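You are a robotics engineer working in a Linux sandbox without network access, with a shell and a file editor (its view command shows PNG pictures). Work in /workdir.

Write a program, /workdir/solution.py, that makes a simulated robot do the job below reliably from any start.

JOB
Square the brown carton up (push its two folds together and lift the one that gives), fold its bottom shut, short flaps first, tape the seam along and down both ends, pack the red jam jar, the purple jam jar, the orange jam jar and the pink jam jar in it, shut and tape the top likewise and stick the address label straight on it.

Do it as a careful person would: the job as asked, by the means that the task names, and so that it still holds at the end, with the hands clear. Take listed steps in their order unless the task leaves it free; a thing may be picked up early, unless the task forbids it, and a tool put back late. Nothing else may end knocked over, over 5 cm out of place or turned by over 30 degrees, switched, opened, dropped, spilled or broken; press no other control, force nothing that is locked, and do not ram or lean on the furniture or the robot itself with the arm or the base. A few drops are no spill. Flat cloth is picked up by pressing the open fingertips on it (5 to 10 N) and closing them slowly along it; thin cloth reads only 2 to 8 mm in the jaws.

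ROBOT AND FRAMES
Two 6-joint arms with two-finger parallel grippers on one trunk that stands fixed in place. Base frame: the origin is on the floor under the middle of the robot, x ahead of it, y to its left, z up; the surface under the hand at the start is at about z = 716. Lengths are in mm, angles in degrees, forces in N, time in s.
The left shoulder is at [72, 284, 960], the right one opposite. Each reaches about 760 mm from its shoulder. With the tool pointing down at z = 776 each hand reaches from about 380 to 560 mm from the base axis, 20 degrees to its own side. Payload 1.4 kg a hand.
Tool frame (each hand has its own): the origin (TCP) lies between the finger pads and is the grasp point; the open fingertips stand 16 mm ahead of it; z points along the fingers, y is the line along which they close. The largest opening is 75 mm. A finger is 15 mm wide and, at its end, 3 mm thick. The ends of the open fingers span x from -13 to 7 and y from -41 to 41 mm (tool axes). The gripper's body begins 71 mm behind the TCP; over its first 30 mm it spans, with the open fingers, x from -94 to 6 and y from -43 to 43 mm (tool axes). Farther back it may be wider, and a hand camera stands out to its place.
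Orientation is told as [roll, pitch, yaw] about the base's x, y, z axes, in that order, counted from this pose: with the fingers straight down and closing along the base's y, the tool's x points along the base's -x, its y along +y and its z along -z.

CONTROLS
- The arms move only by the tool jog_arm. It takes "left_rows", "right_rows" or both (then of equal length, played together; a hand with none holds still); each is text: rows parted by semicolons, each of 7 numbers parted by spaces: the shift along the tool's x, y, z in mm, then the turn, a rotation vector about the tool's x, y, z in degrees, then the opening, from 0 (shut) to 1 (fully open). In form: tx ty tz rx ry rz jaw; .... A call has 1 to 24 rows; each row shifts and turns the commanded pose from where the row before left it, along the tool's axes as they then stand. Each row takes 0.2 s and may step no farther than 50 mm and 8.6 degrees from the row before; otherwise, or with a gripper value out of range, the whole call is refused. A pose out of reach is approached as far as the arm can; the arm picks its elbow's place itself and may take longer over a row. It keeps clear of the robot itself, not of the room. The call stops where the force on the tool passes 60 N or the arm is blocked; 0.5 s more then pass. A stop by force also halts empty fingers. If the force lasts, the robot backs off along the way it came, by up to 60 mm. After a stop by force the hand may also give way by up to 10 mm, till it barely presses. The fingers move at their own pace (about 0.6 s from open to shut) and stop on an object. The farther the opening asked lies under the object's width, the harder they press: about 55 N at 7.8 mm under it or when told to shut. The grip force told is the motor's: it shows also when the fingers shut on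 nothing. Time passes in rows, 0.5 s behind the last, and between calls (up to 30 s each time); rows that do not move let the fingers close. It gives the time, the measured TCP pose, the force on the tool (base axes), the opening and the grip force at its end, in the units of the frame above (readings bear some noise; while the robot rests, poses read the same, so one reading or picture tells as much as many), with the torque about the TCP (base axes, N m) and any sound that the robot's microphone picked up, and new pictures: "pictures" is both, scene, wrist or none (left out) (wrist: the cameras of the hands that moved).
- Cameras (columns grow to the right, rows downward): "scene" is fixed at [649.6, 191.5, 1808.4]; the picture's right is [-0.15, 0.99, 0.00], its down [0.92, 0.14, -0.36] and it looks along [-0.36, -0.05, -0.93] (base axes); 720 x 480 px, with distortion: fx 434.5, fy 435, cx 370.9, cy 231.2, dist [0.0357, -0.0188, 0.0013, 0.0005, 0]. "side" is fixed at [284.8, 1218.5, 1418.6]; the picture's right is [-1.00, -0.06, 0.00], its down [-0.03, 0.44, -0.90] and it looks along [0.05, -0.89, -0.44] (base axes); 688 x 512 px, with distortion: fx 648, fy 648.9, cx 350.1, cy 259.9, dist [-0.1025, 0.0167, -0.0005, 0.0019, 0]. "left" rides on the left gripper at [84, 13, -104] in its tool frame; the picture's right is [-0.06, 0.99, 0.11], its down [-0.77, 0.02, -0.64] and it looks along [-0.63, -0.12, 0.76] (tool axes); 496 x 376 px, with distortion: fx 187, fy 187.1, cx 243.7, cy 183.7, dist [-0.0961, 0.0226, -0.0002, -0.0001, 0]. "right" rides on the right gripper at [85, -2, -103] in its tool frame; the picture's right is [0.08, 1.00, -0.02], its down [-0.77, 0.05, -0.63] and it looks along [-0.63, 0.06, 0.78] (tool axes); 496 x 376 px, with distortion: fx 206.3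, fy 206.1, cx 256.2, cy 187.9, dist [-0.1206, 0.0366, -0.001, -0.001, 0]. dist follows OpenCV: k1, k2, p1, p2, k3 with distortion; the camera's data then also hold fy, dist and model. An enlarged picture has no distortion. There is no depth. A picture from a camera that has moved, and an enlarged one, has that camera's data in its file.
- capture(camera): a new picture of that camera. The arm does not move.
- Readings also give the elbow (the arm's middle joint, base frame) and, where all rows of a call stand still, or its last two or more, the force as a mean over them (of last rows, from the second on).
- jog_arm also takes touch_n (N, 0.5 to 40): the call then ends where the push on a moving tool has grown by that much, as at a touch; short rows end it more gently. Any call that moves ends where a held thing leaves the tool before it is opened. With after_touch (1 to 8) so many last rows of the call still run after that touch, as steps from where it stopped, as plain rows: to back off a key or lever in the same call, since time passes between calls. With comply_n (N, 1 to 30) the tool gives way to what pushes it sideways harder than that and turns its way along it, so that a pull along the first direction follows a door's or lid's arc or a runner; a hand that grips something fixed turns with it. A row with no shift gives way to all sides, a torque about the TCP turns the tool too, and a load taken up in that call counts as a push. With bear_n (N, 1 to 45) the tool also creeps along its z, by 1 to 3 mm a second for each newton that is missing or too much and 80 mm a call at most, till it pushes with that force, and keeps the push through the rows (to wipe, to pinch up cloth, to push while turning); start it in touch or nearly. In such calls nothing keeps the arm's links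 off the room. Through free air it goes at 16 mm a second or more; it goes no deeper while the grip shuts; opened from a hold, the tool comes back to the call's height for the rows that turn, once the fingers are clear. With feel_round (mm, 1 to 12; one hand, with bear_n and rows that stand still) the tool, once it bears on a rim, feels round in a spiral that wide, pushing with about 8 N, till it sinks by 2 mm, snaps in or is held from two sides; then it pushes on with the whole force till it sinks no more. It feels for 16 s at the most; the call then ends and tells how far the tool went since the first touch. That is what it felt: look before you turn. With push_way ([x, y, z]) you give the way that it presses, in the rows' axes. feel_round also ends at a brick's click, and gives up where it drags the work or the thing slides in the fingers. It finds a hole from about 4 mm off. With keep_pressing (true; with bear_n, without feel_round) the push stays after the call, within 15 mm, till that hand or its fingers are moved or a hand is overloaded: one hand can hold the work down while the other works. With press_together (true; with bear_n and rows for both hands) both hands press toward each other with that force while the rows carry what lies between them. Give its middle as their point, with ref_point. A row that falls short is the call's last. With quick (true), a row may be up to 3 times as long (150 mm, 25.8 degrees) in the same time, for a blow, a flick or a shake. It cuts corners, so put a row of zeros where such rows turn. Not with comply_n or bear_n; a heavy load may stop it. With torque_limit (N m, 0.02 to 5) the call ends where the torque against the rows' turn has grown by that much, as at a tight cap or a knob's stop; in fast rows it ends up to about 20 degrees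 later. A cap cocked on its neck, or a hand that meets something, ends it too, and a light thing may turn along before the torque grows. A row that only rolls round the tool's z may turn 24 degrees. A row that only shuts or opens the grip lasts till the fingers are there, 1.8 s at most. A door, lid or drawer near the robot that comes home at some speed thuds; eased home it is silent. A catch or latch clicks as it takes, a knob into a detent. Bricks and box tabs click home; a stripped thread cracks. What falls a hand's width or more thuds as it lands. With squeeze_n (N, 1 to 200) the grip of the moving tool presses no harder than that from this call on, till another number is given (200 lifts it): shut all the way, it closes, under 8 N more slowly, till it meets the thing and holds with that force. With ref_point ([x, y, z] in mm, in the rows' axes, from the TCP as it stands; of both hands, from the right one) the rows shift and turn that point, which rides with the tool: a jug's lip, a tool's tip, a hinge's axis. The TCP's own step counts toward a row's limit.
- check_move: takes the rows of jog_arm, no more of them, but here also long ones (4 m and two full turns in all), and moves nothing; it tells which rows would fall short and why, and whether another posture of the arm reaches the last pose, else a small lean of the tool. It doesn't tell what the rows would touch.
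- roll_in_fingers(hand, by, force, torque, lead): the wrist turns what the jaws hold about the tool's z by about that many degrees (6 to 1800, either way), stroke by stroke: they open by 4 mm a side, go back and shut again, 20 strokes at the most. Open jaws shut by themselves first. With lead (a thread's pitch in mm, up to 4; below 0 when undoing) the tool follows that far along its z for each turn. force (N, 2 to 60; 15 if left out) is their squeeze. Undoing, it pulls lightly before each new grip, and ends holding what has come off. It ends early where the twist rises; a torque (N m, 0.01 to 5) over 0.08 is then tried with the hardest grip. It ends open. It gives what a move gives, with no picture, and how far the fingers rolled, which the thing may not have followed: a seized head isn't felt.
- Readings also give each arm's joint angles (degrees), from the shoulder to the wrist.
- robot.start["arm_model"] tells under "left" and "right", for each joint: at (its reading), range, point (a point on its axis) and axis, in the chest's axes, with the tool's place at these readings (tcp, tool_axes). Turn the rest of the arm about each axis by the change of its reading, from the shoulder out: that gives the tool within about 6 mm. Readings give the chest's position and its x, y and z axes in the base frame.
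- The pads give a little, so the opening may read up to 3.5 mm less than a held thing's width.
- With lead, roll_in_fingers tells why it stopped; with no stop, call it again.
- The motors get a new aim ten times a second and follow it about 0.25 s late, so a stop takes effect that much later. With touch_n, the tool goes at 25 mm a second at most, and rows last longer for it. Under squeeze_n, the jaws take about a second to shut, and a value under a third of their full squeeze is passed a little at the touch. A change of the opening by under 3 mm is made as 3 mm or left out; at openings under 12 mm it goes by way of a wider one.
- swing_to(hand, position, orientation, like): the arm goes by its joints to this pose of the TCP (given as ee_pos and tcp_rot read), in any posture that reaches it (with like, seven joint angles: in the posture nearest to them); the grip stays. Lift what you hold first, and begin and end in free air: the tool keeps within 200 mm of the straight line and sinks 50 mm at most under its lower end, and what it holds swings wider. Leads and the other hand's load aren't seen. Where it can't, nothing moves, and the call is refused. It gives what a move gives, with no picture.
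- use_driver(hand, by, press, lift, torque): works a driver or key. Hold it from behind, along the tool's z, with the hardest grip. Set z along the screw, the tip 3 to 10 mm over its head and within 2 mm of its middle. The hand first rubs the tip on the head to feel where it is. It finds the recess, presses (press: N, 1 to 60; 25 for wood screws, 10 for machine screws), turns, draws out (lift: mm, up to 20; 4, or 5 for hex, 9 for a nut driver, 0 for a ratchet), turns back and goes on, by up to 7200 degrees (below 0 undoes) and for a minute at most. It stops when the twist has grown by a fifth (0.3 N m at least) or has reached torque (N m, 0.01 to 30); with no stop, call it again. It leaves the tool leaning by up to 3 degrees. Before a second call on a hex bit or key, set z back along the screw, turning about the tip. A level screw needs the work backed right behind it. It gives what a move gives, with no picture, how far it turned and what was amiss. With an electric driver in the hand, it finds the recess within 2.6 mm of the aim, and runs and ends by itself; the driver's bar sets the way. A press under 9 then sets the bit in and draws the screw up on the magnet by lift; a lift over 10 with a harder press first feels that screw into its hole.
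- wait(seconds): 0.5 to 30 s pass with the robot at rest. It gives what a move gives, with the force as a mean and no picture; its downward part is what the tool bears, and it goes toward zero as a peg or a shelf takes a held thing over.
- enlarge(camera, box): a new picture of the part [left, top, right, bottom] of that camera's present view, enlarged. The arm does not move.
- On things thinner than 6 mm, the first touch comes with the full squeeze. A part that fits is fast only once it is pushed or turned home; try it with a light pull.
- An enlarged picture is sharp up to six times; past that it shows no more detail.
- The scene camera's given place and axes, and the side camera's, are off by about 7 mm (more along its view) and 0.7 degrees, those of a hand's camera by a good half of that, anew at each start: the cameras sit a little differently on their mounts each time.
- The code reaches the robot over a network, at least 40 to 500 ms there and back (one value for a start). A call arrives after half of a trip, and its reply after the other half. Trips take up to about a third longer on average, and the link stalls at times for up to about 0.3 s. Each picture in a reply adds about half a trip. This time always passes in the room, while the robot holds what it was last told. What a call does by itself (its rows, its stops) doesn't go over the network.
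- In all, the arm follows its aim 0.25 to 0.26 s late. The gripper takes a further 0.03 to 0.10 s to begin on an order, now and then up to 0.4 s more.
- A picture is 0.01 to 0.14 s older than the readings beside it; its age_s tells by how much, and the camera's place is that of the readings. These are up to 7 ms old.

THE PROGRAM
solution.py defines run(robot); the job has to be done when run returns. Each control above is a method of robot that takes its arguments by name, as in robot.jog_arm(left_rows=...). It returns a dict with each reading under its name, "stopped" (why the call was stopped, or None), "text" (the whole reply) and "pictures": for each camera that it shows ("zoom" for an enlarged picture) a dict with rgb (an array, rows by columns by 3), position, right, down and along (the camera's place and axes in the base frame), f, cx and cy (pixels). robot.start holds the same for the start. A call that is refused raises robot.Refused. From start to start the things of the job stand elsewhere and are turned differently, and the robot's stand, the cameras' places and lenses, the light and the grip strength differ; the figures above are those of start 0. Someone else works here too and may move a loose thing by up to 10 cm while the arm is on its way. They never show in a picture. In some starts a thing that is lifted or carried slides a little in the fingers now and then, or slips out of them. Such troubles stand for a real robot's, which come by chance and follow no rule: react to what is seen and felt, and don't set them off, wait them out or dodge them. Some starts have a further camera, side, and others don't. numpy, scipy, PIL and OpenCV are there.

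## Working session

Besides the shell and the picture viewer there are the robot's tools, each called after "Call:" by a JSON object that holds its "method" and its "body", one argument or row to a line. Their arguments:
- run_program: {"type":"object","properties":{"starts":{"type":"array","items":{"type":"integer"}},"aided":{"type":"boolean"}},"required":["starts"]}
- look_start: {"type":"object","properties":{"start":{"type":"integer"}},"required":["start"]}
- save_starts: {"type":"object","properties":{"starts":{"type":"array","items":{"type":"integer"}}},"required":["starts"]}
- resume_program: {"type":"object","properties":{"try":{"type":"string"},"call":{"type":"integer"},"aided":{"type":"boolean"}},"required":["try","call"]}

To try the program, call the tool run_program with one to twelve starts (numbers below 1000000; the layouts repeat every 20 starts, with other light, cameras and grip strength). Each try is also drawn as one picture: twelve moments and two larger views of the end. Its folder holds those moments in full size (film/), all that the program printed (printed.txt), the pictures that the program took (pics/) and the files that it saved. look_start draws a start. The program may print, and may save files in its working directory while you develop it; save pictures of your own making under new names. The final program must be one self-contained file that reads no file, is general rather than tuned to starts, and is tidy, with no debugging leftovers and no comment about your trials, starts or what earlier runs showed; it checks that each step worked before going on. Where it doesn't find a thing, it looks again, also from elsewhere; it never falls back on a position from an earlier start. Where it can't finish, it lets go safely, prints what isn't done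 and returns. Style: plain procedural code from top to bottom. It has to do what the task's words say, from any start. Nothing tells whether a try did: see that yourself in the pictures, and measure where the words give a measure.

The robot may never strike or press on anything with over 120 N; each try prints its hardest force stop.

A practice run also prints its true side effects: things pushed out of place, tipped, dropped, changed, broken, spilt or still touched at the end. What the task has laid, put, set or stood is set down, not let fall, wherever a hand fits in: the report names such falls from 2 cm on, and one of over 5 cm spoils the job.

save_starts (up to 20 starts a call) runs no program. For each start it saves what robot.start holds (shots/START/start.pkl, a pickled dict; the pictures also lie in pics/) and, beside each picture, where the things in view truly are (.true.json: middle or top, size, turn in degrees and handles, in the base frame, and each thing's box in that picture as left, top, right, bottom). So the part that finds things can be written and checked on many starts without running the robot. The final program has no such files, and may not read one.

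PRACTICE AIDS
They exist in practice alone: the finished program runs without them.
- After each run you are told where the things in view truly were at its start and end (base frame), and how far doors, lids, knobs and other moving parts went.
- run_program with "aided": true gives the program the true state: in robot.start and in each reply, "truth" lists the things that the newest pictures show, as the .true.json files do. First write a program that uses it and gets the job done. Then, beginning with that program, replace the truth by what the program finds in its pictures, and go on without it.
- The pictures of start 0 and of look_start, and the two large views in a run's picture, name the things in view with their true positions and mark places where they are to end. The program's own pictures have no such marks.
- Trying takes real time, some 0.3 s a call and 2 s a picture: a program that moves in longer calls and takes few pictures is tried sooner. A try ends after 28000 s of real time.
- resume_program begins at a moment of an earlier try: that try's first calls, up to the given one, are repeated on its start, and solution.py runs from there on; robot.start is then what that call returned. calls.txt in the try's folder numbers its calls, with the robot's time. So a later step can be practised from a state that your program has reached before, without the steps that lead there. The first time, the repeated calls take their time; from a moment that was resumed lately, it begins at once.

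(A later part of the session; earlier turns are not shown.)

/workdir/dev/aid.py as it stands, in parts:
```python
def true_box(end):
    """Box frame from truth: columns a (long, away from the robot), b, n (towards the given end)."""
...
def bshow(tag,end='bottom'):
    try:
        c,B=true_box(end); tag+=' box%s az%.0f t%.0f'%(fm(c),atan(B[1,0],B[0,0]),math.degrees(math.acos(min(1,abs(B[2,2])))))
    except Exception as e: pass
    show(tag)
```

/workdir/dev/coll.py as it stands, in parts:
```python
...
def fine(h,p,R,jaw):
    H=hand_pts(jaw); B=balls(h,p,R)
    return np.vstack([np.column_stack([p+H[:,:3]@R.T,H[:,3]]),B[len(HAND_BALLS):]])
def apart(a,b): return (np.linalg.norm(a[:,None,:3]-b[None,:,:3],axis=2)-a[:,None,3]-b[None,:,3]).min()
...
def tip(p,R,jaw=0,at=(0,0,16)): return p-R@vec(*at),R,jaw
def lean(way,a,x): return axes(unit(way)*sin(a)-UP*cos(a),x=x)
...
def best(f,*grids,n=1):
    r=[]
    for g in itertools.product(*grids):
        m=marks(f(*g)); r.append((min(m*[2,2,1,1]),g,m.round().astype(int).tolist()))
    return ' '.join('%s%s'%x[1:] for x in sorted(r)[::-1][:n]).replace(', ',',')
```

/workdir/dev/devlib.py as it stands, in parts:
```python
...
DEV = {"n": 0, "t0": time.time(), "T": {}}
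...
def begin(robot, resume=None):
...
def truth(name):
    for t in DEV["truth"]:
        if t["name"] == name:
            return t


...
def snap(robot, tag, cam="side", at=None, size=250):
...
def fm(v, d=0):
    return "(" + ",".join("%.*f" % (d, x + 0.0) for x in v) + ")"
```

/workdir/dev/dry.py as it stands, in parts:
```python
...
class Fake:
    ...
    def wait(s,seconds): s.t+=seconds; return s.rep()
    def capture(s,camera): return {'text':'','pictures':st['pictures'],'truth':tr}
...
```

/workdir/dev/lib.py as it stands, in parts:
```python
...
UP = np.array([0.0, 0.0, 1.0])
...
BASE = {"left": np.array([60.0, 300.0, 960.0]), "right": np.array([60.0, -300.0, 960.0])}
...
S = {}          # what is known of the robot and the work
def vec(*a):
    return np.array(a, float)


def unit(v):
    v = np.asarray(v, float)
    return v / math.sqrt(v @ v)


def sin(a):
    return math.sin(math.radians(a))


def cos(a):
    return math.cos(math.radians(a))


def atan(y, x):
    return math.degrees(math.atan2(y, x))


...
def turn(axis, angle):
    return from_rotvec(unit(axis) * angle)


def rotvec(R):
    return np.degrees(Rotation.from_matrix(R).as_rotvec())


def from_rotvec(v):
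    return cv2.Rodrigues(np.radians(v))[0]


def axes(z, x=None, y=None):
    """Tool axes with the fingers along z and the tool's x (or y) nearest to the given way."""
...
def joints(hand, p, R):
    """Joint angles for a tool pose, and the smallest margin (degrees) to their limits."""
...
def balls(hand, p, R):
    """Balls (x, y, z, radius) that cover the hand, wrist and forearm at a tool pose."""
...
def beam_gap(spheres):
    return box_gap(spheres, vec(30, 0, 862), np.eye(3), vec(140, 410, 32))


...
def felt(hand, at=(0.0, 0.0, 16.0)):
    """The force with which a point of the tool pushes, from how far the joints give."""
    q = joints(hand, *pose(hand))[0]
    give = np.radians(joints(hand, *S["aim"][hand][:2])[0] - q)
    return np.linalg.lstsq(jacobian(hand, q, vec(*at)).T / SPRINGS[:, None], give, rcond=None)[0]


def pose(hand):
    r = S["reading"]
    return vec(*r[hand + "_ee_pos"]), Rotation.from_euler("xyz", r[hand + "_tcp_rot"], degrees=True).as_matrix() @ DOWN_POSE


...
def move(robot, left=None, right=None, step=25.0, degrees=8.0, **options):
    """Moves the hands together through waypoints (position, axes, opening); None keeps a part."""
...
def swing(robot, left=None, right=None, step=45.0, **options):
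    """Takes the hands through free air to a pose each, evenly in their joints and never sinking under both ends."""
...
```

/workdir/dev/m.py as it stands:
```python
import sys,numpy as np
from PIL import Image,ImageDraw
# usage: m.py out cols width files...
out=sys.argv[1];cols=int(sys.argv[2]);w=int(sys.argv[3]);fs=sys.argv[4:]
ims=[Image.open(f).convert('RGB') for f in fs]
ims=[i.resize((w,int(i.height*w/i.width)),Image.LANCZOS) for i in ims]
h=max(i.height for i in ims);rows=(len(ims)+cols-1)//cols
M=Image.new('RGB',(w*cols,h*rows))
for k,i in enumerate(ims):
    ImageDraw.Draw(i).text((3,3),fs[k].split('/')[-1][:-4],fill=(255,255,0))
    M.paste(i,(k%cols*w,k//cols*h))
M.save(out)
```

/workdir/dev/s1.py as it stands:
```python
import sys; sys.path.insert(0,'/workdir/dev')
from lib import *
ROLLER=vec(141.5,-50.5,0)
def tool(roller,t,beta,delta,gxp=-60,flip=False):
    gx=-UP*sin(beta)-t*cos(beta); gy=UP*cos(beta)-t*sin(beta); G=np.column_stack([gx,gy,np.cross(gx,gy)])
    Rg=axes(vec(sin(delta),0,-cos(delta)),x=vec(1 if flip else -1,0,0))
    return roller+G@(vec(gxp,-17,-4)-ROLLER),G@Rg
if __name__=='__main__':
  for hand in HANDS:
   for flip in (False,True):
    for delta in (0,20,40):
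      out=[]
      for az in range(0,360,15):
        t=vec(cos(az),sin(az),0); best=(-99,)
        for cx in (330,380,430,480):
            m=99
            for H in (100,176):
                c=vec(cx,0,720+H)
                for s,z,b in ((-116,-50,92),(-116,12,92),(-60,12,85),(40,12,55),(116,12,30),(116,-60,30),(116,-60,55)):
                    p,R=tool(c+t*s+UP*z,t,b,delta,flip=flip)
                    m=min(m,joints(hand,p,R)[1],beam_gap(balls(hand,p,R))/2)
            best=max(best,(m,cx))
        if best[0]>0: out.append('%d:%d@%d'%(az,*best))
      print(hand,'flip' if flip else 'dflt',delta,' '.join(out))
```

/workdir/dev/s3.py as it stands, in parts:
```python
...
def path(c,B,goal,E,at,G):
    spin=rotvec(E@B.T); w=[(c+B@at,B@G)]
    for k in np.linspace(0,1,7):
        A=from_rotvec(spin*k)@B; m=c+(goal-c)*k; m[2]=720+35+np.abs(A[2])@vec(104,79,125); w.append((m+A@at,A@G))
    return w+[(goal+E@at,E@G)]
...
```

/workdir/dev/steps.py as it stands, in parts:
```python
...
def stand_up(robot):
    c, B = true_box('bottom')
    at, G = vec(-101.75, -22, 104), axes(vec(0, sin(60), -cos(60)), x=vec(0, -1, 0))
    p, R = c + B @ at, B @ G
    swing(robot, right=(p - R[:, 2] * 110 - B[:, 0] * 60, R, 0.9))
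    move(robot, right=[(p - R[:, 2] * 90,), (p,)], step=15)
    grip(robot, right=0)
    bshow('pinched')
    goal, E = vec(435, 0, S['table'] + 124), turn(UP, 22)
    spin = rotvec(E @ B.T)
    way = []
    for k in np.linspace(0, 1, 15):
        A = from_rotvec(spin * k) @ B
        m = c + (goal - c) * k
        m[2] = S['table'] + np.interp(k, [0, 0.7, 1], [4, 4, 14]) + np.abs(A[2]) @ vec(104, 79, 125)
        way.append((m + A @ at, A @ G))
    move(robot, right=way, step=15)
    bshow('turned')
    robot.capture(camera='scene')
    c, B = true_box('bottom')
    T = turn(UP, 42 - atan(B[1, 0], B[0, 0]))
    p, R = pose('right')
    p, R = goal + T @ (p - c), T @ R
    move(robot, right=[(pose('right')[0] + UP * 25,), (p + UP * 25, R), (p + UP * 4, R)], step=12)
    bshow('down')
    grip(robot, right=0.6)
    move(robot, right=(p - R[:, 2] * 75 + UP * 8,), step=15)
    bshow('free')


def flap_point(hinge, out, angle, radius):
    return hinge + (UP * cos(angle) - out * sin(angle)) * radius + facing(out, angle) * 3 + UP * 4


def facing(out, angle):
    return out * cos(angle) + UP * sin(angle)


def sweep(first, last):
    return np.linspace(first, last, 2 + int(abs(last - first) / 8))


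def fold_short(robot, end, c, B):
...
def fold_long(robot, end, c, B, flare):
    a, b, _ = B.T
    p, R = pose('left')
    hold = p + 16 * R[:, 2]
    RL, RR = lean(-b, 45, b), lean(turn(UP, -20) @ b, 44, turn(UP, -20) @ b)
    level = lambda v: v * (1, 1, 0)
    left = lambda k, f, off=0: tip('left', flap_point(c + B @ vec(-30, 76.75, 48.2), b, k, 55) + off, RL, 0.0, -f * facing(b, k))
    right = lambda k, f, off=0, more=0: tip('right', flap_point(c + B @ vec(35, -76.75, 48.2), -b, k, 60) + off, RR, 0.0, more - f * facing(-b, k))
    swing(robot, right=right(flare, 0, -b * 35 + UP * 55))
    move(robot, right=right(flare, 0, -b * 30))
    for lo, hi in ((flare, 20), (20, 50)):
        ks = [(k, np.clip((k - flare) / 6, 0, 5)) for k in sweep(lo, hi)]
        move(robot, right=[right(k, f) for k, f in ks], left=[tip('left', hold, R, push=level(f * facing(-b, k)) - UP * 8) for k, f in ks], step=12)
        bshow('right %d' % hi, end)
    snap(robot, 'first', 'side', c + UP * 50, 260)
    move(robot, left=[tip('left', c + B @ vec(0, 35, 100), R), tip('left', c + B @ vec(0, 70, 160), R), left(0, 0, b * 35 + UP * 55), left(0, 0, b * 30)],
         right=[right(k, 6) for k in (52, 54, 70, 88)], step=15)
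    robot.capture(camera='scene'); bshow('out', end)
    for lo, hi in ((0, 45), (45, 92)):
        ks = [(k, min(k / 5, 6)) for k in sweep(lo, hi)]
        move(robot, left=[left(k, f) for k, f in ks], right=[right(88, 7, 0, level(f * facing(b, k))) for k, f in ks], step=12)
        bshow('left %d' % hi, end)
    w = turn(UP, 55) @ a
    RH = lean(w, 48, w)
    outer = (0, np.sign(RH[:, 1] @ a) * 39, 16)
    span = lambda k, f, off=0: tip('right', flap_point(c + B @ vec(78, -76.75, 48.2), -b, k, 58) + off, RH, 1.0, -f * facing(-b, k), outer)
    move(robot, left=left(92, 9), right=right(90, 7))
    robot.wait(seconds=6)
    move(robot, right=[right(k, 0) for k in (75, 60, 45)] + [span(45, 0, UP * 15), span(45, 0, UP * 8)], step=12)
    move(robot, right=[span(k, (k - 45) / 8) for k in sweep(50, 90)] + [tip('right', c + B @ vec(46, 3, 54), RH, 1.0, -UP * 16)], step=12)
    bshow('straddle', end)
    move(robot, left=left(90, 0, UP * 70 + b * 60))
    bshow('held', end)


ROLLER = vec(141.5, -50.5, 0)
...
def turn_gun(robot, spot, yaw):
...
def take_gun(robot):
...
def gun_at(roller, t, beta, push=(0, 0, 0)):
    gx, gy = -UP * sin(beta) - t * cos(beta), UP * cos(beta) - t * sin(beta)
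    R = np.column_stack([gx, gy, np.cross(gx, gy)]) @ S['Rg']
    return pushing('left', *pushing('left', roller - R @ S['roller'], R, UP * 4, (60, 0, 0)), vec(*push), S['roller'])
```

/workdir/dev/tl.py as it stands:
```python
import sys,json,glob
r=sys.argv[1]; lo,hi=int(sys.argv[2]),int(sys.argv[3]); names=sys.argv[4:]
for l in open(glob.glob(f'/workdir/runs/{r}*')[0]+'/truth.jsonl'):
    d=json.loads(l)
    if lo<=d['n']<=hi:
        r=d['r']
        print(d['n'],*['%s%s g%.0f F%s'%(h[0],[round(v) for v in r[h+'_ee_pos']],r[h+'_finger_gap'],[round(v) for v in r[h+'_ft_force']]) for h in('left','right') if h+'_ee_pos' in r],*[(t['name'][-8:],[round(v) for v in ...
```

Call:
{"method": "resume_program", "body": {
  "try": "031_start8",
  "call": 79,
  "aided": true
}}

```text
start 8: the program ran to its end; ended at 306 s after 18 calls; force stops 0; side effects: jam carton front bottom is still touched; jam gun is still touched; jam carton back bottom is still touched; picture: runs/032_start8/film.png
truly, at the start (base frame, mm): brown carton middle [490.0, 56.0, 728.0], turned -92.0 degrees; jam jar middle [404.0, -410.0, 764.0], turned 81.0 degrees; brown carton inside top [448.0, 58.0, 805.0], turned -92.0 degrees; jam jar middle [425.0, -314.0, 764.0], turned 14.0 degrees; jam jar middle [522.0, -363.0, 764.0], turned -23.0 degrees; jam jar middle [469.0, -422.0, 764.0], turned -18.0 degrees; address label middle [417.0, 453.0, 802.0], turned -76.0 degrees; hand towel middle [326.0, -770.0, 887.0], its own corners [[190.0, -1007.0, 887.0], [488.0, -983.0, 887.0], [457.0, -541.0, 887.0], [159.0, -565.0, 887.0]], 100% lying open; soap bar drawer middle [352.0, -704.0, 782.0], slid to 0.0 (shut 0.0, open 270.0); label feeder middle [442.0, 459.0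, 764.0], turned -76.0 degrees; red tape gun middle [457.0, 305.0, 755.0], turned -5.0 degrees; jar tray middle [469.0, -369.0, 733.0], turned -112.0 degrees; brown carton left bottom flap middle [408.0, 84.0, 735.0], turned to 0.0 degrees (shut 90.0, open 0.0)
truly, at the end (base frame, mm): brown carton middle [358.0, 56.0, 850.0], turned -135.0 degrees; jam jar middle [404.0, -410.0, 764.0], turned 81.0 degrees; brown carton inside top [412.0, 1.0, 892.0], turned -135.0 degrees; jam jar middle [425.0, -314.0, 764.0], turned 14.0 degrees; jam jar middle [522.0, -363.0, 764.0], turned -23.0 degrees; jam jar middle [469.0, -422.0, 764.0], turned -18.0 degrees; address label middle [417.0, 453.0, 802.0], turned -76.0 degrees; brown carton left bottom flap middle [454.0, 45.0, 895.0], turned to 89.7 degrees (shut 90.0, open 0.0); brown carton back bottom flap middle [434.0, -31.0, 899.0], turned to 90.0 degrees (shut 90.0, open 0.0); red tape gun middle [232.0, -110.0, 1077.0], turned 27.0 degrees; brown carton front bottom flap middle [385.0, 29.0, 902.0], turned to 84.5 degrees (shut 90.0, open 0.0); brown carton left wall middle [482.0, 70.0, 850.0], turned to 87.4 degrees (shut 90.0, open 0.0); brown carton back wall middle [461.0, -58.0, 850.0], turned to 92.6 degrees (shut 90.0, open 0.0); brown carton right bottom flap middle [365.0, -47.0, 895.0], turned to 89.7 degrees (shut 90.0, open 0.0); brown carton right wall middle [337.0, -73.0, 850.0], turned to 87.4 degrees (shut 90.0, open 0.0); brown carton left top flap middle [482.0, 70.0, 768.0], turned to -0.0 degrees (shut 90.0, open 0.0)
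truly, parts that move: soap bar drawer slides from 0 (shut) to 270 (open) mm: 0 at the start, 0 to 0 on the way, 0 at the end; brown carton left bottom flap turns from 90 (shut) to 0 (open) degrees: 0 at the start, 0 to 90 on the way, 89.7 at the end; brown carton front bottom flap turns from 90 (shut) to 0 (open) degrees: -2.6 at the start, -2.7 to 90.3 on the way, 84.5 at the end; brown carton right bottom flap turns from 90 (shut) to 0 (open) degrees: 85.6 at the start, 85.6 to 93.2 on the way, 89.7 at the end; brown carton right wall turns from 90 (shut) to 0 (open) degrees: 87.2 at the start, 87.2 to 87.5 on the way, 87.4 at the end; brown carton back bottom flap turns from 90 (shut) to 0 (open) degrees: -27.4 at the start, -27.4 to 90.3 on the way, 90 at the end; brown carton back wall turns from 90 (shut) to 0 (open) degrees: 92.7 at the start, 92.5 to 92.7 on the way, 92.6 at the end; brown carton left wall turns from 90 (shut) to 0 (open) degrees: 87.2 at the start, 87.2 to 87.5 on the way, 87.4 at the end
[90 294s/110s] taken | bbf=90 fbf=84 lbf=90 rbf=90 bw=93 lw=87 rw=87 C[358, 56, 850] y-135 t90 L(324,310,960) F(0,0,6) g22 R(458,17,909) F(-1,7,-16) g75
   !! LIMIT call 91 left 4 / 5 [ 340.  250. 1080.] [   3.     0.5   82.7   94.8   97.8 -104.1] -6.8
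   [91] left hand out of reach, approached as far as the arm can: row 4 (row 4: joint 4 at its end (1 is at the shoulder); short by 13.0 m
   [94] left hand out of reach, approached as far as the arm can: row 9 (row 9: the arm would meet the other arm; short by 8.0 mm and 0.0 
[97 305s/140s] gun box(410,-1,850) az45 t0 | bbf=90 fbf=84 lbf=90 rbf=90 bw=93 lw=87 rw=87  L(270,-112,1115) F(0,-1,3) g22 R(458,17,909) F(-1,7,-16) g75
```

```bash
cd /workdir && ./v 3 560 gun;  python3 dev/tl.py 032 85 99 'red tape gun'
```

```text
85 l[323, 330, 827] g53 F[2, 0, 0] r[459, 7, 921] g75 F[3, 1, 26] ('tape gun', [358, 270, 755], -73.0, 0, None)
86 ('tape gun', [358, 270, 755], -73.0, 0, None)
87 l[329, 306, 829] g53 F[1, 0, 1] r[459, 6, 921] g75 F[2, 2, 25] ('tape gun', [358, 270, 755], -73.0, 0, None)
88 l[329, 307, 750] g53 F[-1, 1, 1] r[459, 6, 921] g75 F[3, 2, 24] ('tape gun', [358, 270, 755], -73.0, 0, None)
89 l[329, 306, 750] g23 F[0, 0, 1] r[459, 6, 921] g75 F[3, 1, 25] ('tape gun', [356, 269, 756], -74.0, 1, None)
90 l[324, 312, 976] g22 F[-3, 0, -6] r[459, 6, 921] g75 F[2, 2, 24] ('tape gun', [346, 274, 977], -76.0, 4, None)
91 l[328, 274, 1039] g22 F[0, 0, -5] r[459, 6, 921] g75 F[3, 1, 24] ('tape gun', [351, 236, 1041], -76.0, 5, None)
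92 l[319, 88, 1048] g22 F[-1, 1, -7] r[458, 6, 921] g75 F[3, 0, 25] ('tape gun', [282, 54, 1028], -156.0, 55, None)
93 l[171, -32, 1140] g22 F[1, -2, -2] r[459, 6, 921] g75 F[3, 1, 25] ('tape gun', [146, -40, 1099], 27.0, 93, None)
94 l[259, -101, 1117] g22 F[0, 0, -4] r[459, 6, 921] g75 F[2, 2, 24] ('tape gun', [232, -110, 1077], 27.0, 92, None)
95 ('tape gun', [232, -110, 1077], 27.0, 92, None)
96 ('tape gun', [232, -110, 1077], 27.0, 92, None)
97 ('tape gun', [232, -110, 1077], 27.0, 92, None)
```

View /workdir/out/a.png

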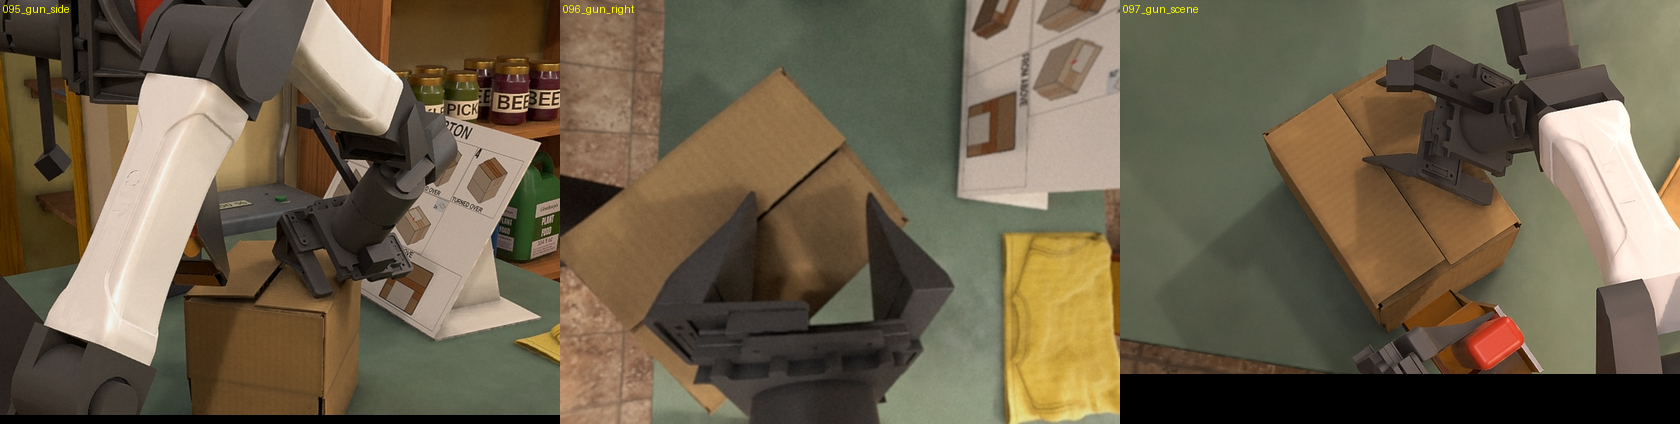

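```bash
cd /workdir && ls runs/02[1-5]*/my/*.png runs/00[1-6]*/my/*.png 2>/dev/null | head -50; RUN=runs/025_start8 ./v 4 440
```

```text
runs/004_start17/my/002_gun_left.png
runs/004_start17/my/003_gun_side.png
runs/004_start17/my/004_gun_side.png
runs/004_start17/my/009_down_side.png
runs/004_start17/my/010_down_right.png
runs/004_start17/my/011_down_scene.png
runs/004_start17/my/019_up_side.png
runs/004_start17/my/020_up_scene.png
runs/004_start17/my/023_rel_side.png
runs/005_start17/my/003_y1_side.png
runs/005_start17/my/006_x1_side.png
runs/005_start17/my/009_x0_side.png
runs/005_start17/my/015_down_right.png
runs/005_start17/my/020_up_side.png
runs/005_start17/my/023_rel_side.png
runs/006_start17/my/009_up_side.png
runs/006_start17/my/012_rel_side.png
runs/021_start8/my/014_up_side.png
runs/021_start8/my/015_up_left.png
runs/022_start8/my/019_rolled_side.png
runs/022_start8/my/021_span_side.png
runs/022_start8/my/022_span_right.png
runs/022_start8/my/024_tipped_right.png
runs/022_start8/my/028_away_side.png
runs/022_start8/my/029_away_right.png
runs/024_start8/my/023_rolled_side.png
runs/024_start8/my/027_span_side.png
runs/024_start8/my/029_tipped_side.png
runs/024_start8/my/032_away_side.png
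runs/025_start8/my/023_rolled_side.png
runs/025_start8/my/027_span_side.png
runs/025_start8/my/029_tipped_side.png
runs/025_start8/my/033_away_side.png
```

View /workdir/out/a.png

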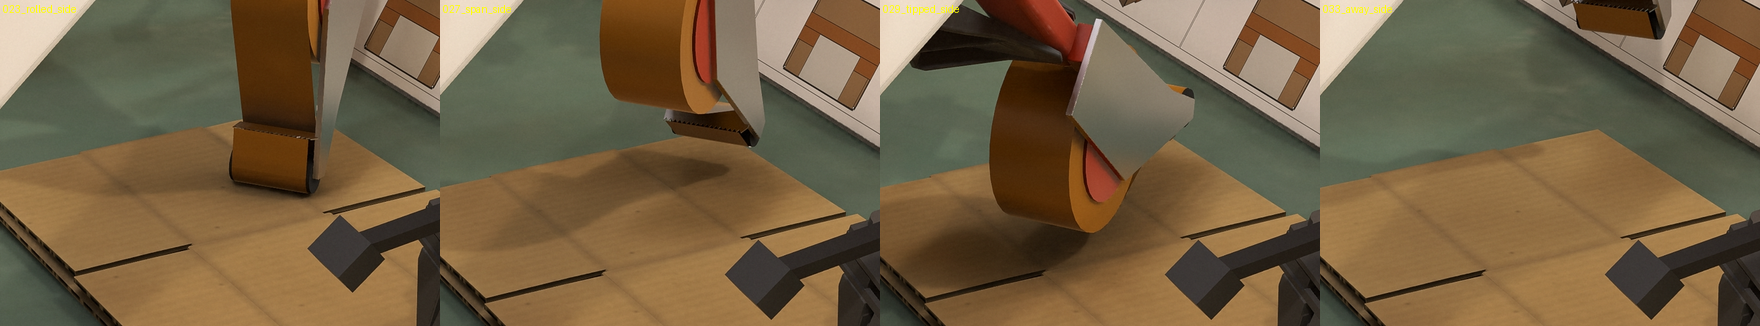

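```bash
cd /workdir && python3 dev/m.py out/a.png 3 600 runs/004_start17/my/00[234]*.png
```

```text
(no output)
```

View /workdir/out/a.png

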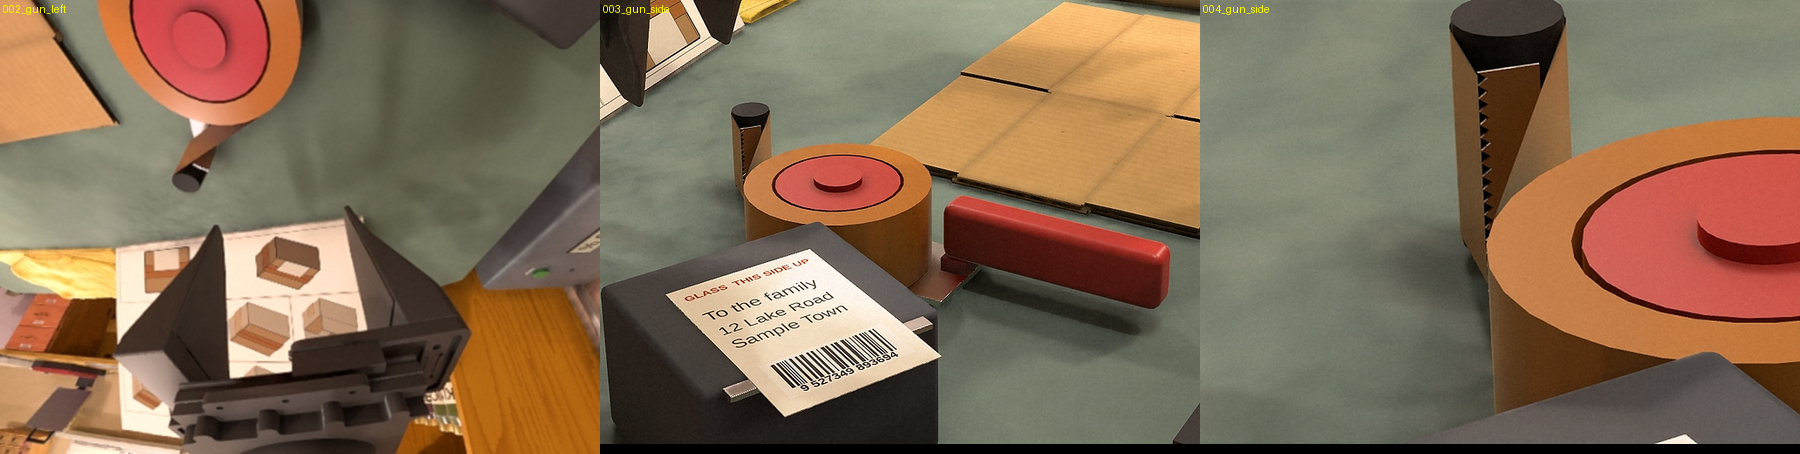

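```bash
cd /workdir && python3 - <<'E'
import sys,json; sys.path.insert(0,'dev')
from lib import *
np.set_printoptions(precision=2,suppress=True)
for l in open('runs/032_start8/truth.jsonl'):
    d=json.loads(l)
    if d['n'] in (80,89,90,92,93,94):
        S['reading']=d['r']; p,R=pose('left')
        t=[t for t in d['truth'] if 'gun' in t['name']][0]
        print({k:v for k,v in t.items() if k not in('box','name')}, R.T@(vec(*t['centre'])-p), R.T@(vec(*t['handles'][0])-p), 'y az %.0f'%atan(R[1,1],R[0,1]), joints('left',p,R)[0].round())
E
```

```text
{'centre': [457.0, 305.0, 755.0], 'size': [307.0, 125.0, 58.0], 'yaw': -5.0, 'tilt': 0, 'foot_top_z': [726.0, 784.0], 'handles': [[362.0, 297.0, 755.0]]} [-51.95  16.89  89.87] [40.44  1.2  72.35] y az 85 [ -1.  20. 115.  35.  90.   3.]
{'centre': [356.0, 269.0, 756.0], 'size': [307.0, 125.0, 58.0], 'yaw': -74.0, 'tilt': 1, 'foot_top_z': [726.0, 786.0], 'handles': [[313.0, 354.0, 756.0]]} [ 43.87 -14.8    0.11] [-49.1    0.82 -13.62] y az -163 [ 16.  25. 139.  16.  98. -92.]
{'centre': [346.0, 274.0, 977.0], 'size': [307.0, 125.0, 58.0], 'yaw': -76.0, 'tilt': 4, 'foot_top_z': [936.0, 1018.0], 'handles': [[307.0, 360.0, 984.0]]} [42.32 -9.9   2.53] [-50.18   2.52 -13.46] y az -163 [ 16.  -2. 108.  75.  96. -91.]
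{'centre': [282.0, 54.0, 1028.0], 'size': [307.0, 125.0, 58.0], 'yaw': -156.0, 'tilt': 55, 'foot_top_z': [876.0, 1181.0], 'handles': [[335.0, 96.0, 1096.0]]} [ 48.51 -22.3   -5.23] [-44.31  -8.3  -24.85] y az 96 [-44. -15. 110.  45.  69. -50.]
{'centre': [146.0, -40.0, 1099.0], 'size': [307.0, 125.0, 58.0], 'yaw': 27.0, 'tilt': 93, 'foot_top_z': [937.0, 1261.0], 'handles': [[146.0, -33.0, 1194.0]]} [ 40.14 -26.99  -6.77] [-52.34 -13.01 -24.81] y az 45 [-91. -27. 125.   4.  44.  -3.]
{'centre': [232.0, -110.0, 1077.0], 'size': [307.0, 125.0, 58.0], 'yaw': 27.0, 'tilt': 92, 'foot_top_z': [916.0, 1238.0], 'handles': [[234.0, -103.0, 1172.0]]} [ 39.82 -27.59  -6.88] [-53.05 -15.37 -24.35] y az 45 [-74.  -9. 118.  -9.  61.  -1.]
```

```bash
cd /workdir && cat > dev/s5.py <<'E'
from coll import *
from s1 import tool
import pickle
A=pickle.load(open('/workdir/runs/032_start8/state/94.pkl','rb'))['aim']
print(apart(fine('left',*A['left']),fine('right',*A['right'])), A['left'][0], joints('right',*A['right'][:2])[0])
for az in (15,22,28,35):
  a=vec(cos(az),sin(az),0); b=np.cross(UP,a)
  for x,y in ((410,-40),(410,20),(440,-40),(440,20),(470,0),(440,80)):
    cs=[vec(x,y,720+H) for H in (100,175)]
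    def gun(d): return [((*tool(c+a*s+UP*z,a,be,d,-44,True),.3),None) for c in cs for s,z,be in ((-130,-50,92),(-116,12,88),(-40,12,80),(40,12,55),(116,12,30),(116,-60,30),(116,-60,55))]
    def hold(L,ph,sx): 
        w=turn(UP,ph)@a; return [((*tool(c+a*s+UP*z,a,88,8,-44,True),.3),tip(c+a*25,lean(w,L,w*sx),0)) for c in cs for s,z in ((-130,-50),(-116,12),(-50,12))]
    print(az,x,y,'G',best(gun,(8,)),'H',*[best(hold,(35,45,55),(ph,),(1,)) for ph in (70,80,90)],best(hold,(30,40),(80,),(-1,)))
E
cd dev; python3 s5.py
```

```text
63.728152235466766 [ 261.58802127 -105.85572884 1157.11980488] [ 21.52184039  46.31888373  87.71001483  46.07064826  57.80972135
 107.85837023]
15 410 -40 G (8,)[-33,99,26,99] H (35,70,1)[27,-1,34,70] (55,80,1)[27,14,34,75] (55,90,1)[27,31,34,83] (40,80,-1)[27,40,34,51]
15 410 20 G (8,)[-29,99,26,99] H (35,70,1)[17,-10,34,70] (35,80,1)[17,3,34,70] (55,90,1)[17,18,34,83] (40,80,-1)[17,42,34,50]
15 440 -40 G (8,)[-62,99,56,99] H (35,70,1)[31,1,64,70] (55,80,1)[31,15,64,75] (55,90,1)[31,28,64,83] (40,80,-1)[31,35,64,50]
15 440 20 G (8,)[-58,99,56,99] H (35,70,1)[22,-8,64,70] (35,80,1)[22,5,64,70] (55,90,1)[22,20,64,83] (40,80,-1)[22,36,64,50]
15 470 0 G (8,)[-88,99,86,99] H (35,70,1)[30,-3,94,70] (45,80,1)[30,10,94,69] (55,90,1)[30,25,94,83] (40,80,-1)[30,29,94,50]
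15 440 80 G (8,)[-66,99,56,99] H (35,70,1)[15,-15,64,70] (35,80,1)[15,-2,64,70] (45,90,1)[15,11,64,74] (40,80,-1)[15,33,64,51]
22 410 -40 G (8,)[12,99,19,99] H (45,70,1)[30,8,26,64] (55,80,1)[30,25,26,75] (55,90,1)[30,20,26,83] (40,80,-1)[30,32,26,45]
22 410 20 G (8,)[15,99,19,99] H (35,70,1)[19,-1,26,70] (45,80,1)[19,13,26,69] (55,90,1)[19,29,26,83] (40,80,-1)[19,34,26,51]
22 440 -40 G (8,)[-27,99,49,99] H (45,70,1)[34,10,56,64] (55,80,1)[34,27,56,75] (35,90,1)[34,14,56,68] (40,80,-1)[34,26,56,40]
22 440 20 G (8,)[-25,99,49,99] H (35,70,1)[24,1,56,70] (45,80,1)[24,15,56,69] (55,90,1)[24,19,56,83] (40,80,-1)[24,27,56,46]
22 470 0 G (8,)[-54,99,79,99] H (35,70,1)[31,5,86,70] (55,80,1)[31,20,86,75] (45,90,1)[31,0,86,74] (40,80,-1)[31,18,86,38]
22 440 80 G (8,)[-30,99,49,99] H (35,70,1)[15,-6,56,70] (35,80,1)[15,6,56,70] (55,90,1)[15,21,56,83] (40,80,-1)[15,19,56,50]
28 410 -40 G (8,)[25,99,14,99] H (55,70,1)[34,18,21,66] (55,80,1)[34,30,21,75] (45,90,1)[34,12,21,68] (40,80,-1)[34,25,21,38]
28 410 20 G (8,)[19,99,14,99] H (45,70,1)[22,6,21,64] (55,80,1)[22,22,21,75] (55,90,1)[22,14,21,83] (40,80,-1)[22,27,21,42]
28 440 -40 G (8,)[15,99,44,99] H (55,70,1)[35,19,51,66] (45,80,1)[35,22,51,63] (35,90,1)[35,5,51,51] (40,80,-1)[35,18,51,31]
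28 440 20 G (8,)[17,99,44,99] H (45,70,1)[26,8,51,64] (55,80,1)[26,25,51,75] (45,90,1)[26,0,51,74] (40,80,-1)[26,18,51,36]
28 470 0 G (8,)[-24,99,74,99] H (45,70,1)[34,13,81,64] (55,80,1)[34,17,81,75] (35,90,1)[34,-27,81,59] (40,80,-1)[34,3,81,23]
28 440 80 G (8,)[6,99,44,99] H (35,70,1)[17,1,51,70] (45,80,1)[17,14,51,69] (55,90,1)[17,-15,51,83] (40,80,-1)[17,-7,51,38]
35 410 -40 G (8,)[30,99,12,99] H (55,70,1)[36,29,18,57] (55,80,1)[36,15,18,58] (35,90,1)[36,4,18,37] (40,80,-1)[36,17,18,24]
35 410 20 G (8,)[23,99,12,99] H (55,70,1)[26,16,18,66] (55,80,1)[26,22,18,75] (35,90,1)[26,1,18,57] (40,80,-1)[26,17,18,30]
35 440 -40 G (8,)[30,99,42,99] H (55,70,1)[37,30,48,52] (35,80,1)[37,10,48,30] (35,90,1)[37,-17,48,24] (40,80,-1)[37,8,48,6]
35 440 20 G (8,)[23,99,42,99] H (55,70,1)[30,19,48,66] (45,80,1)[30,11,48,64] (35,90,1)[30,-29,48,50] (40,80,-1)[30,4,48,16]
35 470 0 G (8,)[25,99,72,99] H (55,70,1)[36,24,78,65] (35,80,1)[36,-15,78,37] (35,90,1)[36,-52,78,36] (40,80,-1)[36,-21,78,10]
35 440 80 G (8,)[17,99,42,99] H (45,70,1)[19,9,48,64] (55,80,1)[19,11,48,75] (35,90,1)[19,-46,48,67] (40,80,-1)[19,-24,48,28]
```

```bash
cd /workdir && cat > dev/e12.py <<'E'
def run(robot):
    robot=begin(robot,('032_start8',94))
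    rng=np.random.default_rng(0); out=[]
    def rows(h,ws):
        p,R,j=S['aim'][h]; t=[]
        for g,G in ws:
            t.append(' '.join('%.3f'%v for v in (*(R.T@(g-p)),*rotvec(R.T@G),j))); p,R=g,G
        return ';'.join(t)
    pl,Rl,_=S['aim']['left']; pr,Rr,_=S['aim']['right']
    for i in range(70):
        a=vec(rng.uniform(200,480),0,rng.uniform(950,1250)); a[1]=-300+(a[0]-60)*.4+190
        R=turn(UP,rng.uniform(-30,30))@turn(Rl[:,1],rng.uniform(-10,45))@Rl
        ws=[(pl+vec(-20,90,0),Rl),(a,R)]+[(a+vec(3,-8,0)*k,R) for k in range(1,23)]
        if min(joints('left',*w)[1] for w in ws)<2: continue
        r=robot.check_move(left_rows=rows('left',ws))
        out.append((ws,r['text']))
    pickle.dump((out,S['aim'],S['reading']),open('probe.pkl','wb'))
    print(len(out),out[0][1][:600])
E
./mk dev/e12.py
```

```text
(no output)
```

Call:
{"method": "resume_program", "body": {
  "try": "032_start8",
  "call": 94
}}

```text
start 8: the program ran to its end; ended at 312 s after 44 calls; force stops 0; side effects: jam carton front bottom is still touched; jam gun is still touched; jam carton back bottom is still touched; picture: runs/033_start8/film.png
truly, at the start (base frame, mm): brown carton middle [490.0, 56.0, 728.0], turned -92.0 degrees; jam jar middle [404.0, -410.0, 764.0], turned 81.0 degrees; brown carton inside top [448.0, 58.0, 805.0], turned -92.0 degrees; jam jar middle [425.0, -314.0, 764.0], turned 14.0 degrees; jam jar middle [522.0, -363.0, 764.0], turned -23.0 degrees; jam jar middle [469.0, -422.0, 764.0], turned -18.0 degrees; address label middle [417.0, 453.0, 802.0], turned -76.0 degrees; hand towel middle [326.0, -770.0, 887.0], its own corners [[190.0, -1007.0, 887.0], [488.0, -983.0, 887.0], [457.0, -541.0, 887.0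], [159.0, -565.0, 887.0]], 100% lying open; soap bar drawer middle [352.0, -704.0, 782.0], slid to 0.0 (shut 0.0, open 270.0); label feeder middle [442.0, 459.0, 764.0], turned -76.0 degrees; red tape gun middle [457.0, 305.0, 755.0], turned -5.0 degrees; jar tray middle [469.0, -369.0, 733.0], turned -112.0 degrees; brown carton left bottom flap middle [408.0, 84.0, 735.0], turned to 0.0 degrees (shut 90.0, open 0.0)
truly, at the end (base frame, mm): brown carton middle [358.0, 56.0, 850.0], turned -135.0 degrees; jam jar middle [404.0, -410.0, 764.0], turned 81.0 degrees; brown carton inside top [412.0, 1.0, 892.0], turned -135.0 degrees; jam jar middle [425.0, -314.0, 764.0], turned 14.0 degrees; jam jar middle [522.0, -363.0, 764.0], turned -23.0 degrees; jam jar middle [469.0, -422.0, 764.0], turned -18.0 degrees; address label middle [417.0, 453.0, 802.0], turned -76.0 degrees; brown carton left bottom flap middle [454.0, 45.0, 895.0], turned to 89.7 degrees (shut 90.0, open 0.0); brown carton back bottom flap middle [434.0, -31.0, 899.0], turned to 90.0 degrees (shut 90.0, open 0.0); red tape gun middle [232.0, -110.0, 1077.0], turned 27.0 degrees; brown carton front bottom flap middle [385.0, 29.0, 902.0], turned to 84.5 degrees (shut 90.0, open 0.0); brown carton left wall middle [482.0, 70.0, 850.0], turned to 87.4 degrees (shut 90.0, open 0.0); brown carton back wall middle [461.0, -58.0, 850.0], turned to 92.6 degrees (shut 90.0, open 0.0); brown carton right bottom flap middle [365.0, -47.0, 895.0], turned to 89.7 degrees (shut 90.0, open 0.0); brown carton right wall middle [337.0, -73.0, 850.0], turned to 87.4 degrees (shut 90.0, open 0.0); brown carton back top flap middle [462.0, -58.0, 764.0], turned to -0.8 degrees (shut 90.0, open 0.0)
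truly, parts that move: soap bar drawer slides from 0 (shut) to 270 (open) mm: 0 at the start, 0 to 0 on the way, 0 at the end; brown carton left bottom flap turns from 90 (shut) to 0 (open) degrees: 0 at the start, 0 to 89.7 on the way, 89.7 at the end; brown carton back bottom flap turns from 90 (shut) to 0 (open) degrees: 90 at the start, 90 to 90 on the way, 90 at the end; brown carton front bottom flap turns from 90 (shut) to 0 (open) degrees: 84.5 at the start, 84.5 to 84.5 on the way, 84.5 at the end; brown carton left wall turns from 90 (shut) to 0 (open) degrees: 87.4 at the start, 87.4 to 87.4 on the way, 87.4 at the end; brown carton back wall turns from 90 (shut) to 0 (open) degrees: 92.6 at the start, 92.6 to 92.6 on the way, 92.6 at the end; brown carton right bottom flap turns from 90 (shut) to 0 (open) degrees: 89.7 at the start, 89.7 to 89.7 on the way, 89.7 at the end; brown carton right wall turns from 90 (shut) to 0 (open) degrees: 87.4 at the start, 87.4 to 87.4 on the way, 87.4 at the end
44 left hand would fall short: row 16, 17, 18, 19, 20, 21, 22, 23, 24 (row 16: the arm would meet the other arm; short by 10.0 mm and 0.0 degrees; no clear posture reaches the last pose from here)
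```

```bash
cd /workdir && cat > dev/fit2.py <<'E'
from coll import *
import pickle
np.set_printoptions(precision=0,suppress=True,linewidth=160)
out,aim,rd=pickle.load(open('/workdir/runs/033_start8/probe.pkl','rb'))
def skel(h,p,R):
    q=joints(h,p,R)[0]; A=turn(UP,q[0])@turn((0,1,0),q[1]+q[2]+q[3]-180)
    w=p-166.3*R[:,2]-44*R[:,0]; e=BASE[h]+turn(UP,q[0])@vec(20+264*sin(q[1]),0,264*cos(q[1]))
    return np.array([BASE[h],e,w+74*A[:,2],w,p])
def seg(a,b,c,d):
    t=np.linspace(0,1,41)[:,None]; D=np.linalg.norm((a+t*(b-a))[:,None]-(c+t*(d-c))[None],axis=2); i=np.unravel_index(D.argmin(),D.shape); return D.min(),i[0]/40,i[1]/40
r=skel('right',*aim['right'][:2]); print(r,rd['right_elbow'])
for ws,t in out[:26]:
    m=re.search(r'\(row (\d+): (.*?); short by ([\d.]+)',t)
    if not m: print(t[:60]); continue
    i=int(m.group(1))-1; p,R=ws[i]; p=p-unit(p-ws[i-1][0])*float(m.group(3))
    l=skel('left',p,R)
    d=min((*seg(l[a],l[a+1],r[b],r[b+1]),a,b) for a in range(4) for b in range(4))
    print(i,p,m.group(2)[-14:],'%.0f %.2f %.2f %d %d'%d,'%.0f'%apart(fine('left',p,R,.3),fine('right',*aim['right'])))
E
cd dev; python3 fit2.py
```

```text
[[  60. -300.  960.]
 [ 256. -223. 1142.]
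 [ 459. -143. 1015.]
 [ 459. -143.  941.]
 [ 426.  -22.  823.]] [233.0, -231.9, 1166.0]
15 [ 417.  -85. 1031.]  the other arm 69 1.00 0.90 3 1 13
every row is in reach
17 [485. -77. 960.]  the other arm 68 1.00 0.17 3 3 -18
every row is in reach
16 [ 250. -163.  987.]  the other arm 125 0.62 0.70 3 0 35
every row is in reach
10 [ 262. -104. 1166.]  the other arm 117 1.00 0.12 3 1 63
16 [ 401. -100. 1047.]  the other arm 62 1.00 0.80 3 1 5
12 [ 253. -124. 1200.]  the other arm 114 1.00 0.00 3 1 57
17 [491. -77. 968.]  the other arm 73 1.00 0.65 3 2 -14
every row is in reach
19 [ 366. -149. 1010.]  the other arm 57 0.97 0.70 3 1 -5
13 [334. -99. 982.]  the other arm 117 0.93 0.70 3 1 23
15 [ 373. -103. 1020.]  the other arm 75 1.00 0.78 3 1 14
11 [ 240. -126. 1170.]  the other arm 102 1.00 0.03 3 1 44
16 [444. -86. 955.]  the other arm 50 1.00 0.20 3 3 5
17 [505. -70. 970.]  the other arm 85 0.93 0.57 3 2 -22
11 [ 325.  -93. 1079.]  the other arm 96 1.00 0.50 3 1 37
17 [ 318. -146. 1023.]  the other arm 77 1.00 0.53 3 1 23
14 [ 271. -137. 1036.]  the other arm 101 1.00 0.38 3 1 43
every row is in reach
every row is in reach
18 [ 403. -122. 1128.]  the other arm 85 1.00 0.62 3 1 34
22 [ 378. -172. 1199.]  the other arm 115 1.00 0.35 3 1 65
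11 [ 249. -118. 1146.]  the other arm 102 1.00 0.10 3 1 47
18 [511. -74. 988.]  the other arm 84 0.88 0.33 3 2 -6
```

```bash
cd /workdir && cat > dev/s3.py <<'E'
from coll import *
def path(c,B,goal,E,at,G):
    spin=rotvec(E@B.T); w=[(c+B@at,B@G)]
    for k in np.linspace(0,1,7):
        A=from_rotvec(spin*k)@B; m=c+(goal-c)*k; m[2]=722+25+np.abs(A[2])@vec(104,79,125); w.append((m+A@at,A@G))
    return w+[(goal+E@at,E@G)]
for yaw in (-90,-97,-110,-120):
  for cx,cy in ((440,20),(440,120),(500,70)):
    a=-vec(cos(yaw),sin(yaw),0); n=np.cross(UP,a); B=np.column_stack([a,-UP,n]); c=vec(cx,cy,798)
    out=[]
    for sx,bb in ((-1,-22),(-1,10),(1,30)):
        r=[]
        for ang in (30,45,60,75,90):
            G=axes(vec(0,sin(ang),-cos(ang)),x=vec(0,sx*cos(ang),sx*sin(ang)))
            w=path(c,B,vec(446,-38,846),turn(UP,17),vec(-101.75,bb,104),G)
            m=[min(joints('right',*x)[1],beam_gap(balls('right',*x))/2) for x in w]
            r.append('%d/%d'%(min(m[:3]),min(m[3:])))
        out.append(' '.join(r))
    print(yaw,cx,cy,*out,sep=' | ')
E
cd dev; python3 s3.py
```

```text
-90 | 440 | 20 | -17/18 -11/14 -11/7 -14/-2 -18/-61 | -21/15 -11/17 -11/10 -14/1 -18/-61 | -9/16 -4/23 4/27 14/13 27/-61
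-90 | 440 | 120 | -17/18 -4/20 -1/14 -3/6 -8/-61 | -18/15 -8/23 -1/17 -3/9 -8/-61 | -9/16 -4/23 4/27 14/13 27/-61
-90 | 500 | 70 | -23/17 -16/12 -14/6 -16/-1 -19/-61 | -23/20 -16/15 -14/8 -16/0 -19/-61 | 15/19 19/23 32/27 39/13 22/-61
-97 | 440 | 20 | -23/18 -7/20 1/14 -2/5 -7/-61 | -23/15 -14/24 1/17 -2/9 -7/-61 | -11/17 -6/23 0/27 8/13 22/-61
-97 | 440 | 120 | -23/18 -7/20 10/19 6/7 1/-61 | -23/15 -14/25 3/24 6/13 1/-61 | -11/17 -6/23 0/27 8/13 22/-61
-97 | 500 | 70 | -9/18 -3/19 -3/13 -5/5 -9/-61 | -9/20 -3/22 -3/16 -5/8 -9/-61 | 13/19 17/23 29/27 38/13 25/-61
-110 | 440 | 20 | -27/17 -7/19 6/19 11/7 11/-61 | -27/17 -18/24 0/26 11/13 11/-61 | -11/18 -4/23 -5/27 3/13 15/-61
-110 | 440 | 120 | -27/16 -10/20 6/19 11/7 19/-61 | -27/17 -18/24 0/28 11/13 19/-61 | -11/15 -4/21 -5/26 3/13 15/-61
-110 | 500 | 70 | 2/16 12/18 17/19 13/7 8/-61 | 0/18 11/23 17/25 13/13 8/-61 | 13/18 17/23 24/27 33/13 28/-61
-120 | 440 | 20 | -24/14 -8/18 3/19 8/7 15/-61 | -24/17 -17/22 0/26 8/13 15/-61 | -7/12 -2/21 -4/27 3/13 15/-61
-120 | 440 | 120 | -24/9 -10/16 3/19 8/7 15/-61 | -24/11 -17/20 0/25 8/13 15/-61 | -7/7 -2/15 -4/22 3/13 15/-61
-120 | 500 | 70 | 5/12 14/16 26/18 25/7 21/-61 | 5/15 12/20 26/24 27/13 21/-61 | 17/15 20/21 25/26 33/13 30/-61
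```

```bash
cd /workdir && python3 - <<'E'
s=open('/workdir/dev/steps.py').read()
i=s.index("    robot.capture(camera='scene')\n    c, B = true_box('bottom')\n    T = "); j=s.index("    bshow('down')")
s=s[:i]+"    p, R = goal + E @ at, E @ G\n    move(robot, right=(p + UP * 3,), step=8)\n"+s[j:]
s=s.replace("vec(435, 0, S['table'] + 124), turn(UP, 22)","vec(446, -38, S['table'] + 124), turn(UP, 16)")
i=s.index("    w = turn(UP, 55) @ a"); j=s.index("    bshow('straddle'")
s=s[:i]+'''    w = turn(UP, 78) @ a
    RH = lean(w, 48, w)
    span = lambda k, f, off=0: tip('right', flap_point(c + B @ vec(30, -76.75, 48.2), -b, k, 76) + off, RH, 0.0, -f * facing(-b, k), (-10, 0, 7))
    move(robot, left=left(92, 9), right=right(90, 7))
    robot.wait(seconds=6)
    move(robot, right=[right(k, 0) for k in (75, 60, 45)] + [span(45, 0, UP * 15), span(48, 0, UP * 8)], step=12)
    robot.capture(camera='scene')
    c, B = true_box(end)
    snap(robot, 'edge', 'right')
    move(robot, right=[span(k, (k - 45) / 8) for k in sweep(50, 90)] + [span(90, 16)], step=12)
    snap(robot, 'hold', 'right')
'''+s[j:]
s=s.replace("B @ vec(-30, 76.75, 48.2), b, k, 55)","B @ vec(-45, 76.75, 48.2), b, k, 55)")
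open('/workdir/dev/steps.py','w').write(s)
E
cat >> dev/aid.py <<'E'

def true_roller():
    t=truth('red tape gun')
    if not t: return None
    G=pose('left')[1]@S['Rg'].T; c=vec(*t['centre'])
    G=Rotation.align_vectors([unit(c-t['handles'][0]),G[:,2]],[unit(vec(94,16.3,0)),UP],weights=[50,1])[0].as_matrix()
    return c+G@ROLLER,G

def rshow(tag,c,B):
    r=true_roller(); p,R=pose('left')
    s='read%s'%fm(B.T@(p+R@S['roller']-c))
    if r: s+=' true%s beta%.0f roll%.0f'%(fm(B.T@(r[0]-c)),atan(-r[1][2,0],-r[1][:,0]@B[:,0]),math.degrees(math.asin(r[1][2,2])))
    t=truth('brown carton')
    print('[%d]'%DEV['n'],tag,s,'F',fm(B.T@felt('left',S['roller'])),'box',t and fm(B.T@(vec(*t['centre'])-c)-vec(0,77,0)),t and t['yaw'],[round(t['now']) for t in DEV['truth'] if t['name'].endswith('flap') and ('front' in t['name'] or 'back' in t['name'])],[t for t in DEV['truth'] if 'tape' in t['name'] and 'gun' not in t['name']])
E
cat > dev/e11.py <<'E'
def run(robot):
    robot=begin(robot,('027_start8',46))
    robot.capture(camera='scene')
    stand_up(robot)
    robot.capture(camera='scene')
    c,B=true_box('bottom')
    fold_short(robot,'bottom',c,turn(UP,-3)@B)
    robot.capture(camera='scene')
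    c,B=true_box('bottom')
    fold_long(robot,'bottom',c,B,-27)
    c,B=true_box('bottom')
    turn_gun(robot,(362,275),-70)
    take_gun(robot)
    swing(robot,left=gun_at(c+B@vec(-60,170,90),B[:,0],80),step=25)
    move(robot,left=[gun_at(c+B@vec(-110,60,90),B[:,0],88),gun_at(c+B@vec(-135,0,75),B[:,0],88)],step=15)
    rshow('near',c,B)
    snap(robot,'gun','side',c+UP*120,300)
    snap(robot,'gun','right')
E
./mk dev/aid.py dev/steps.py dev/e11.py
```

```text
(no output)
```

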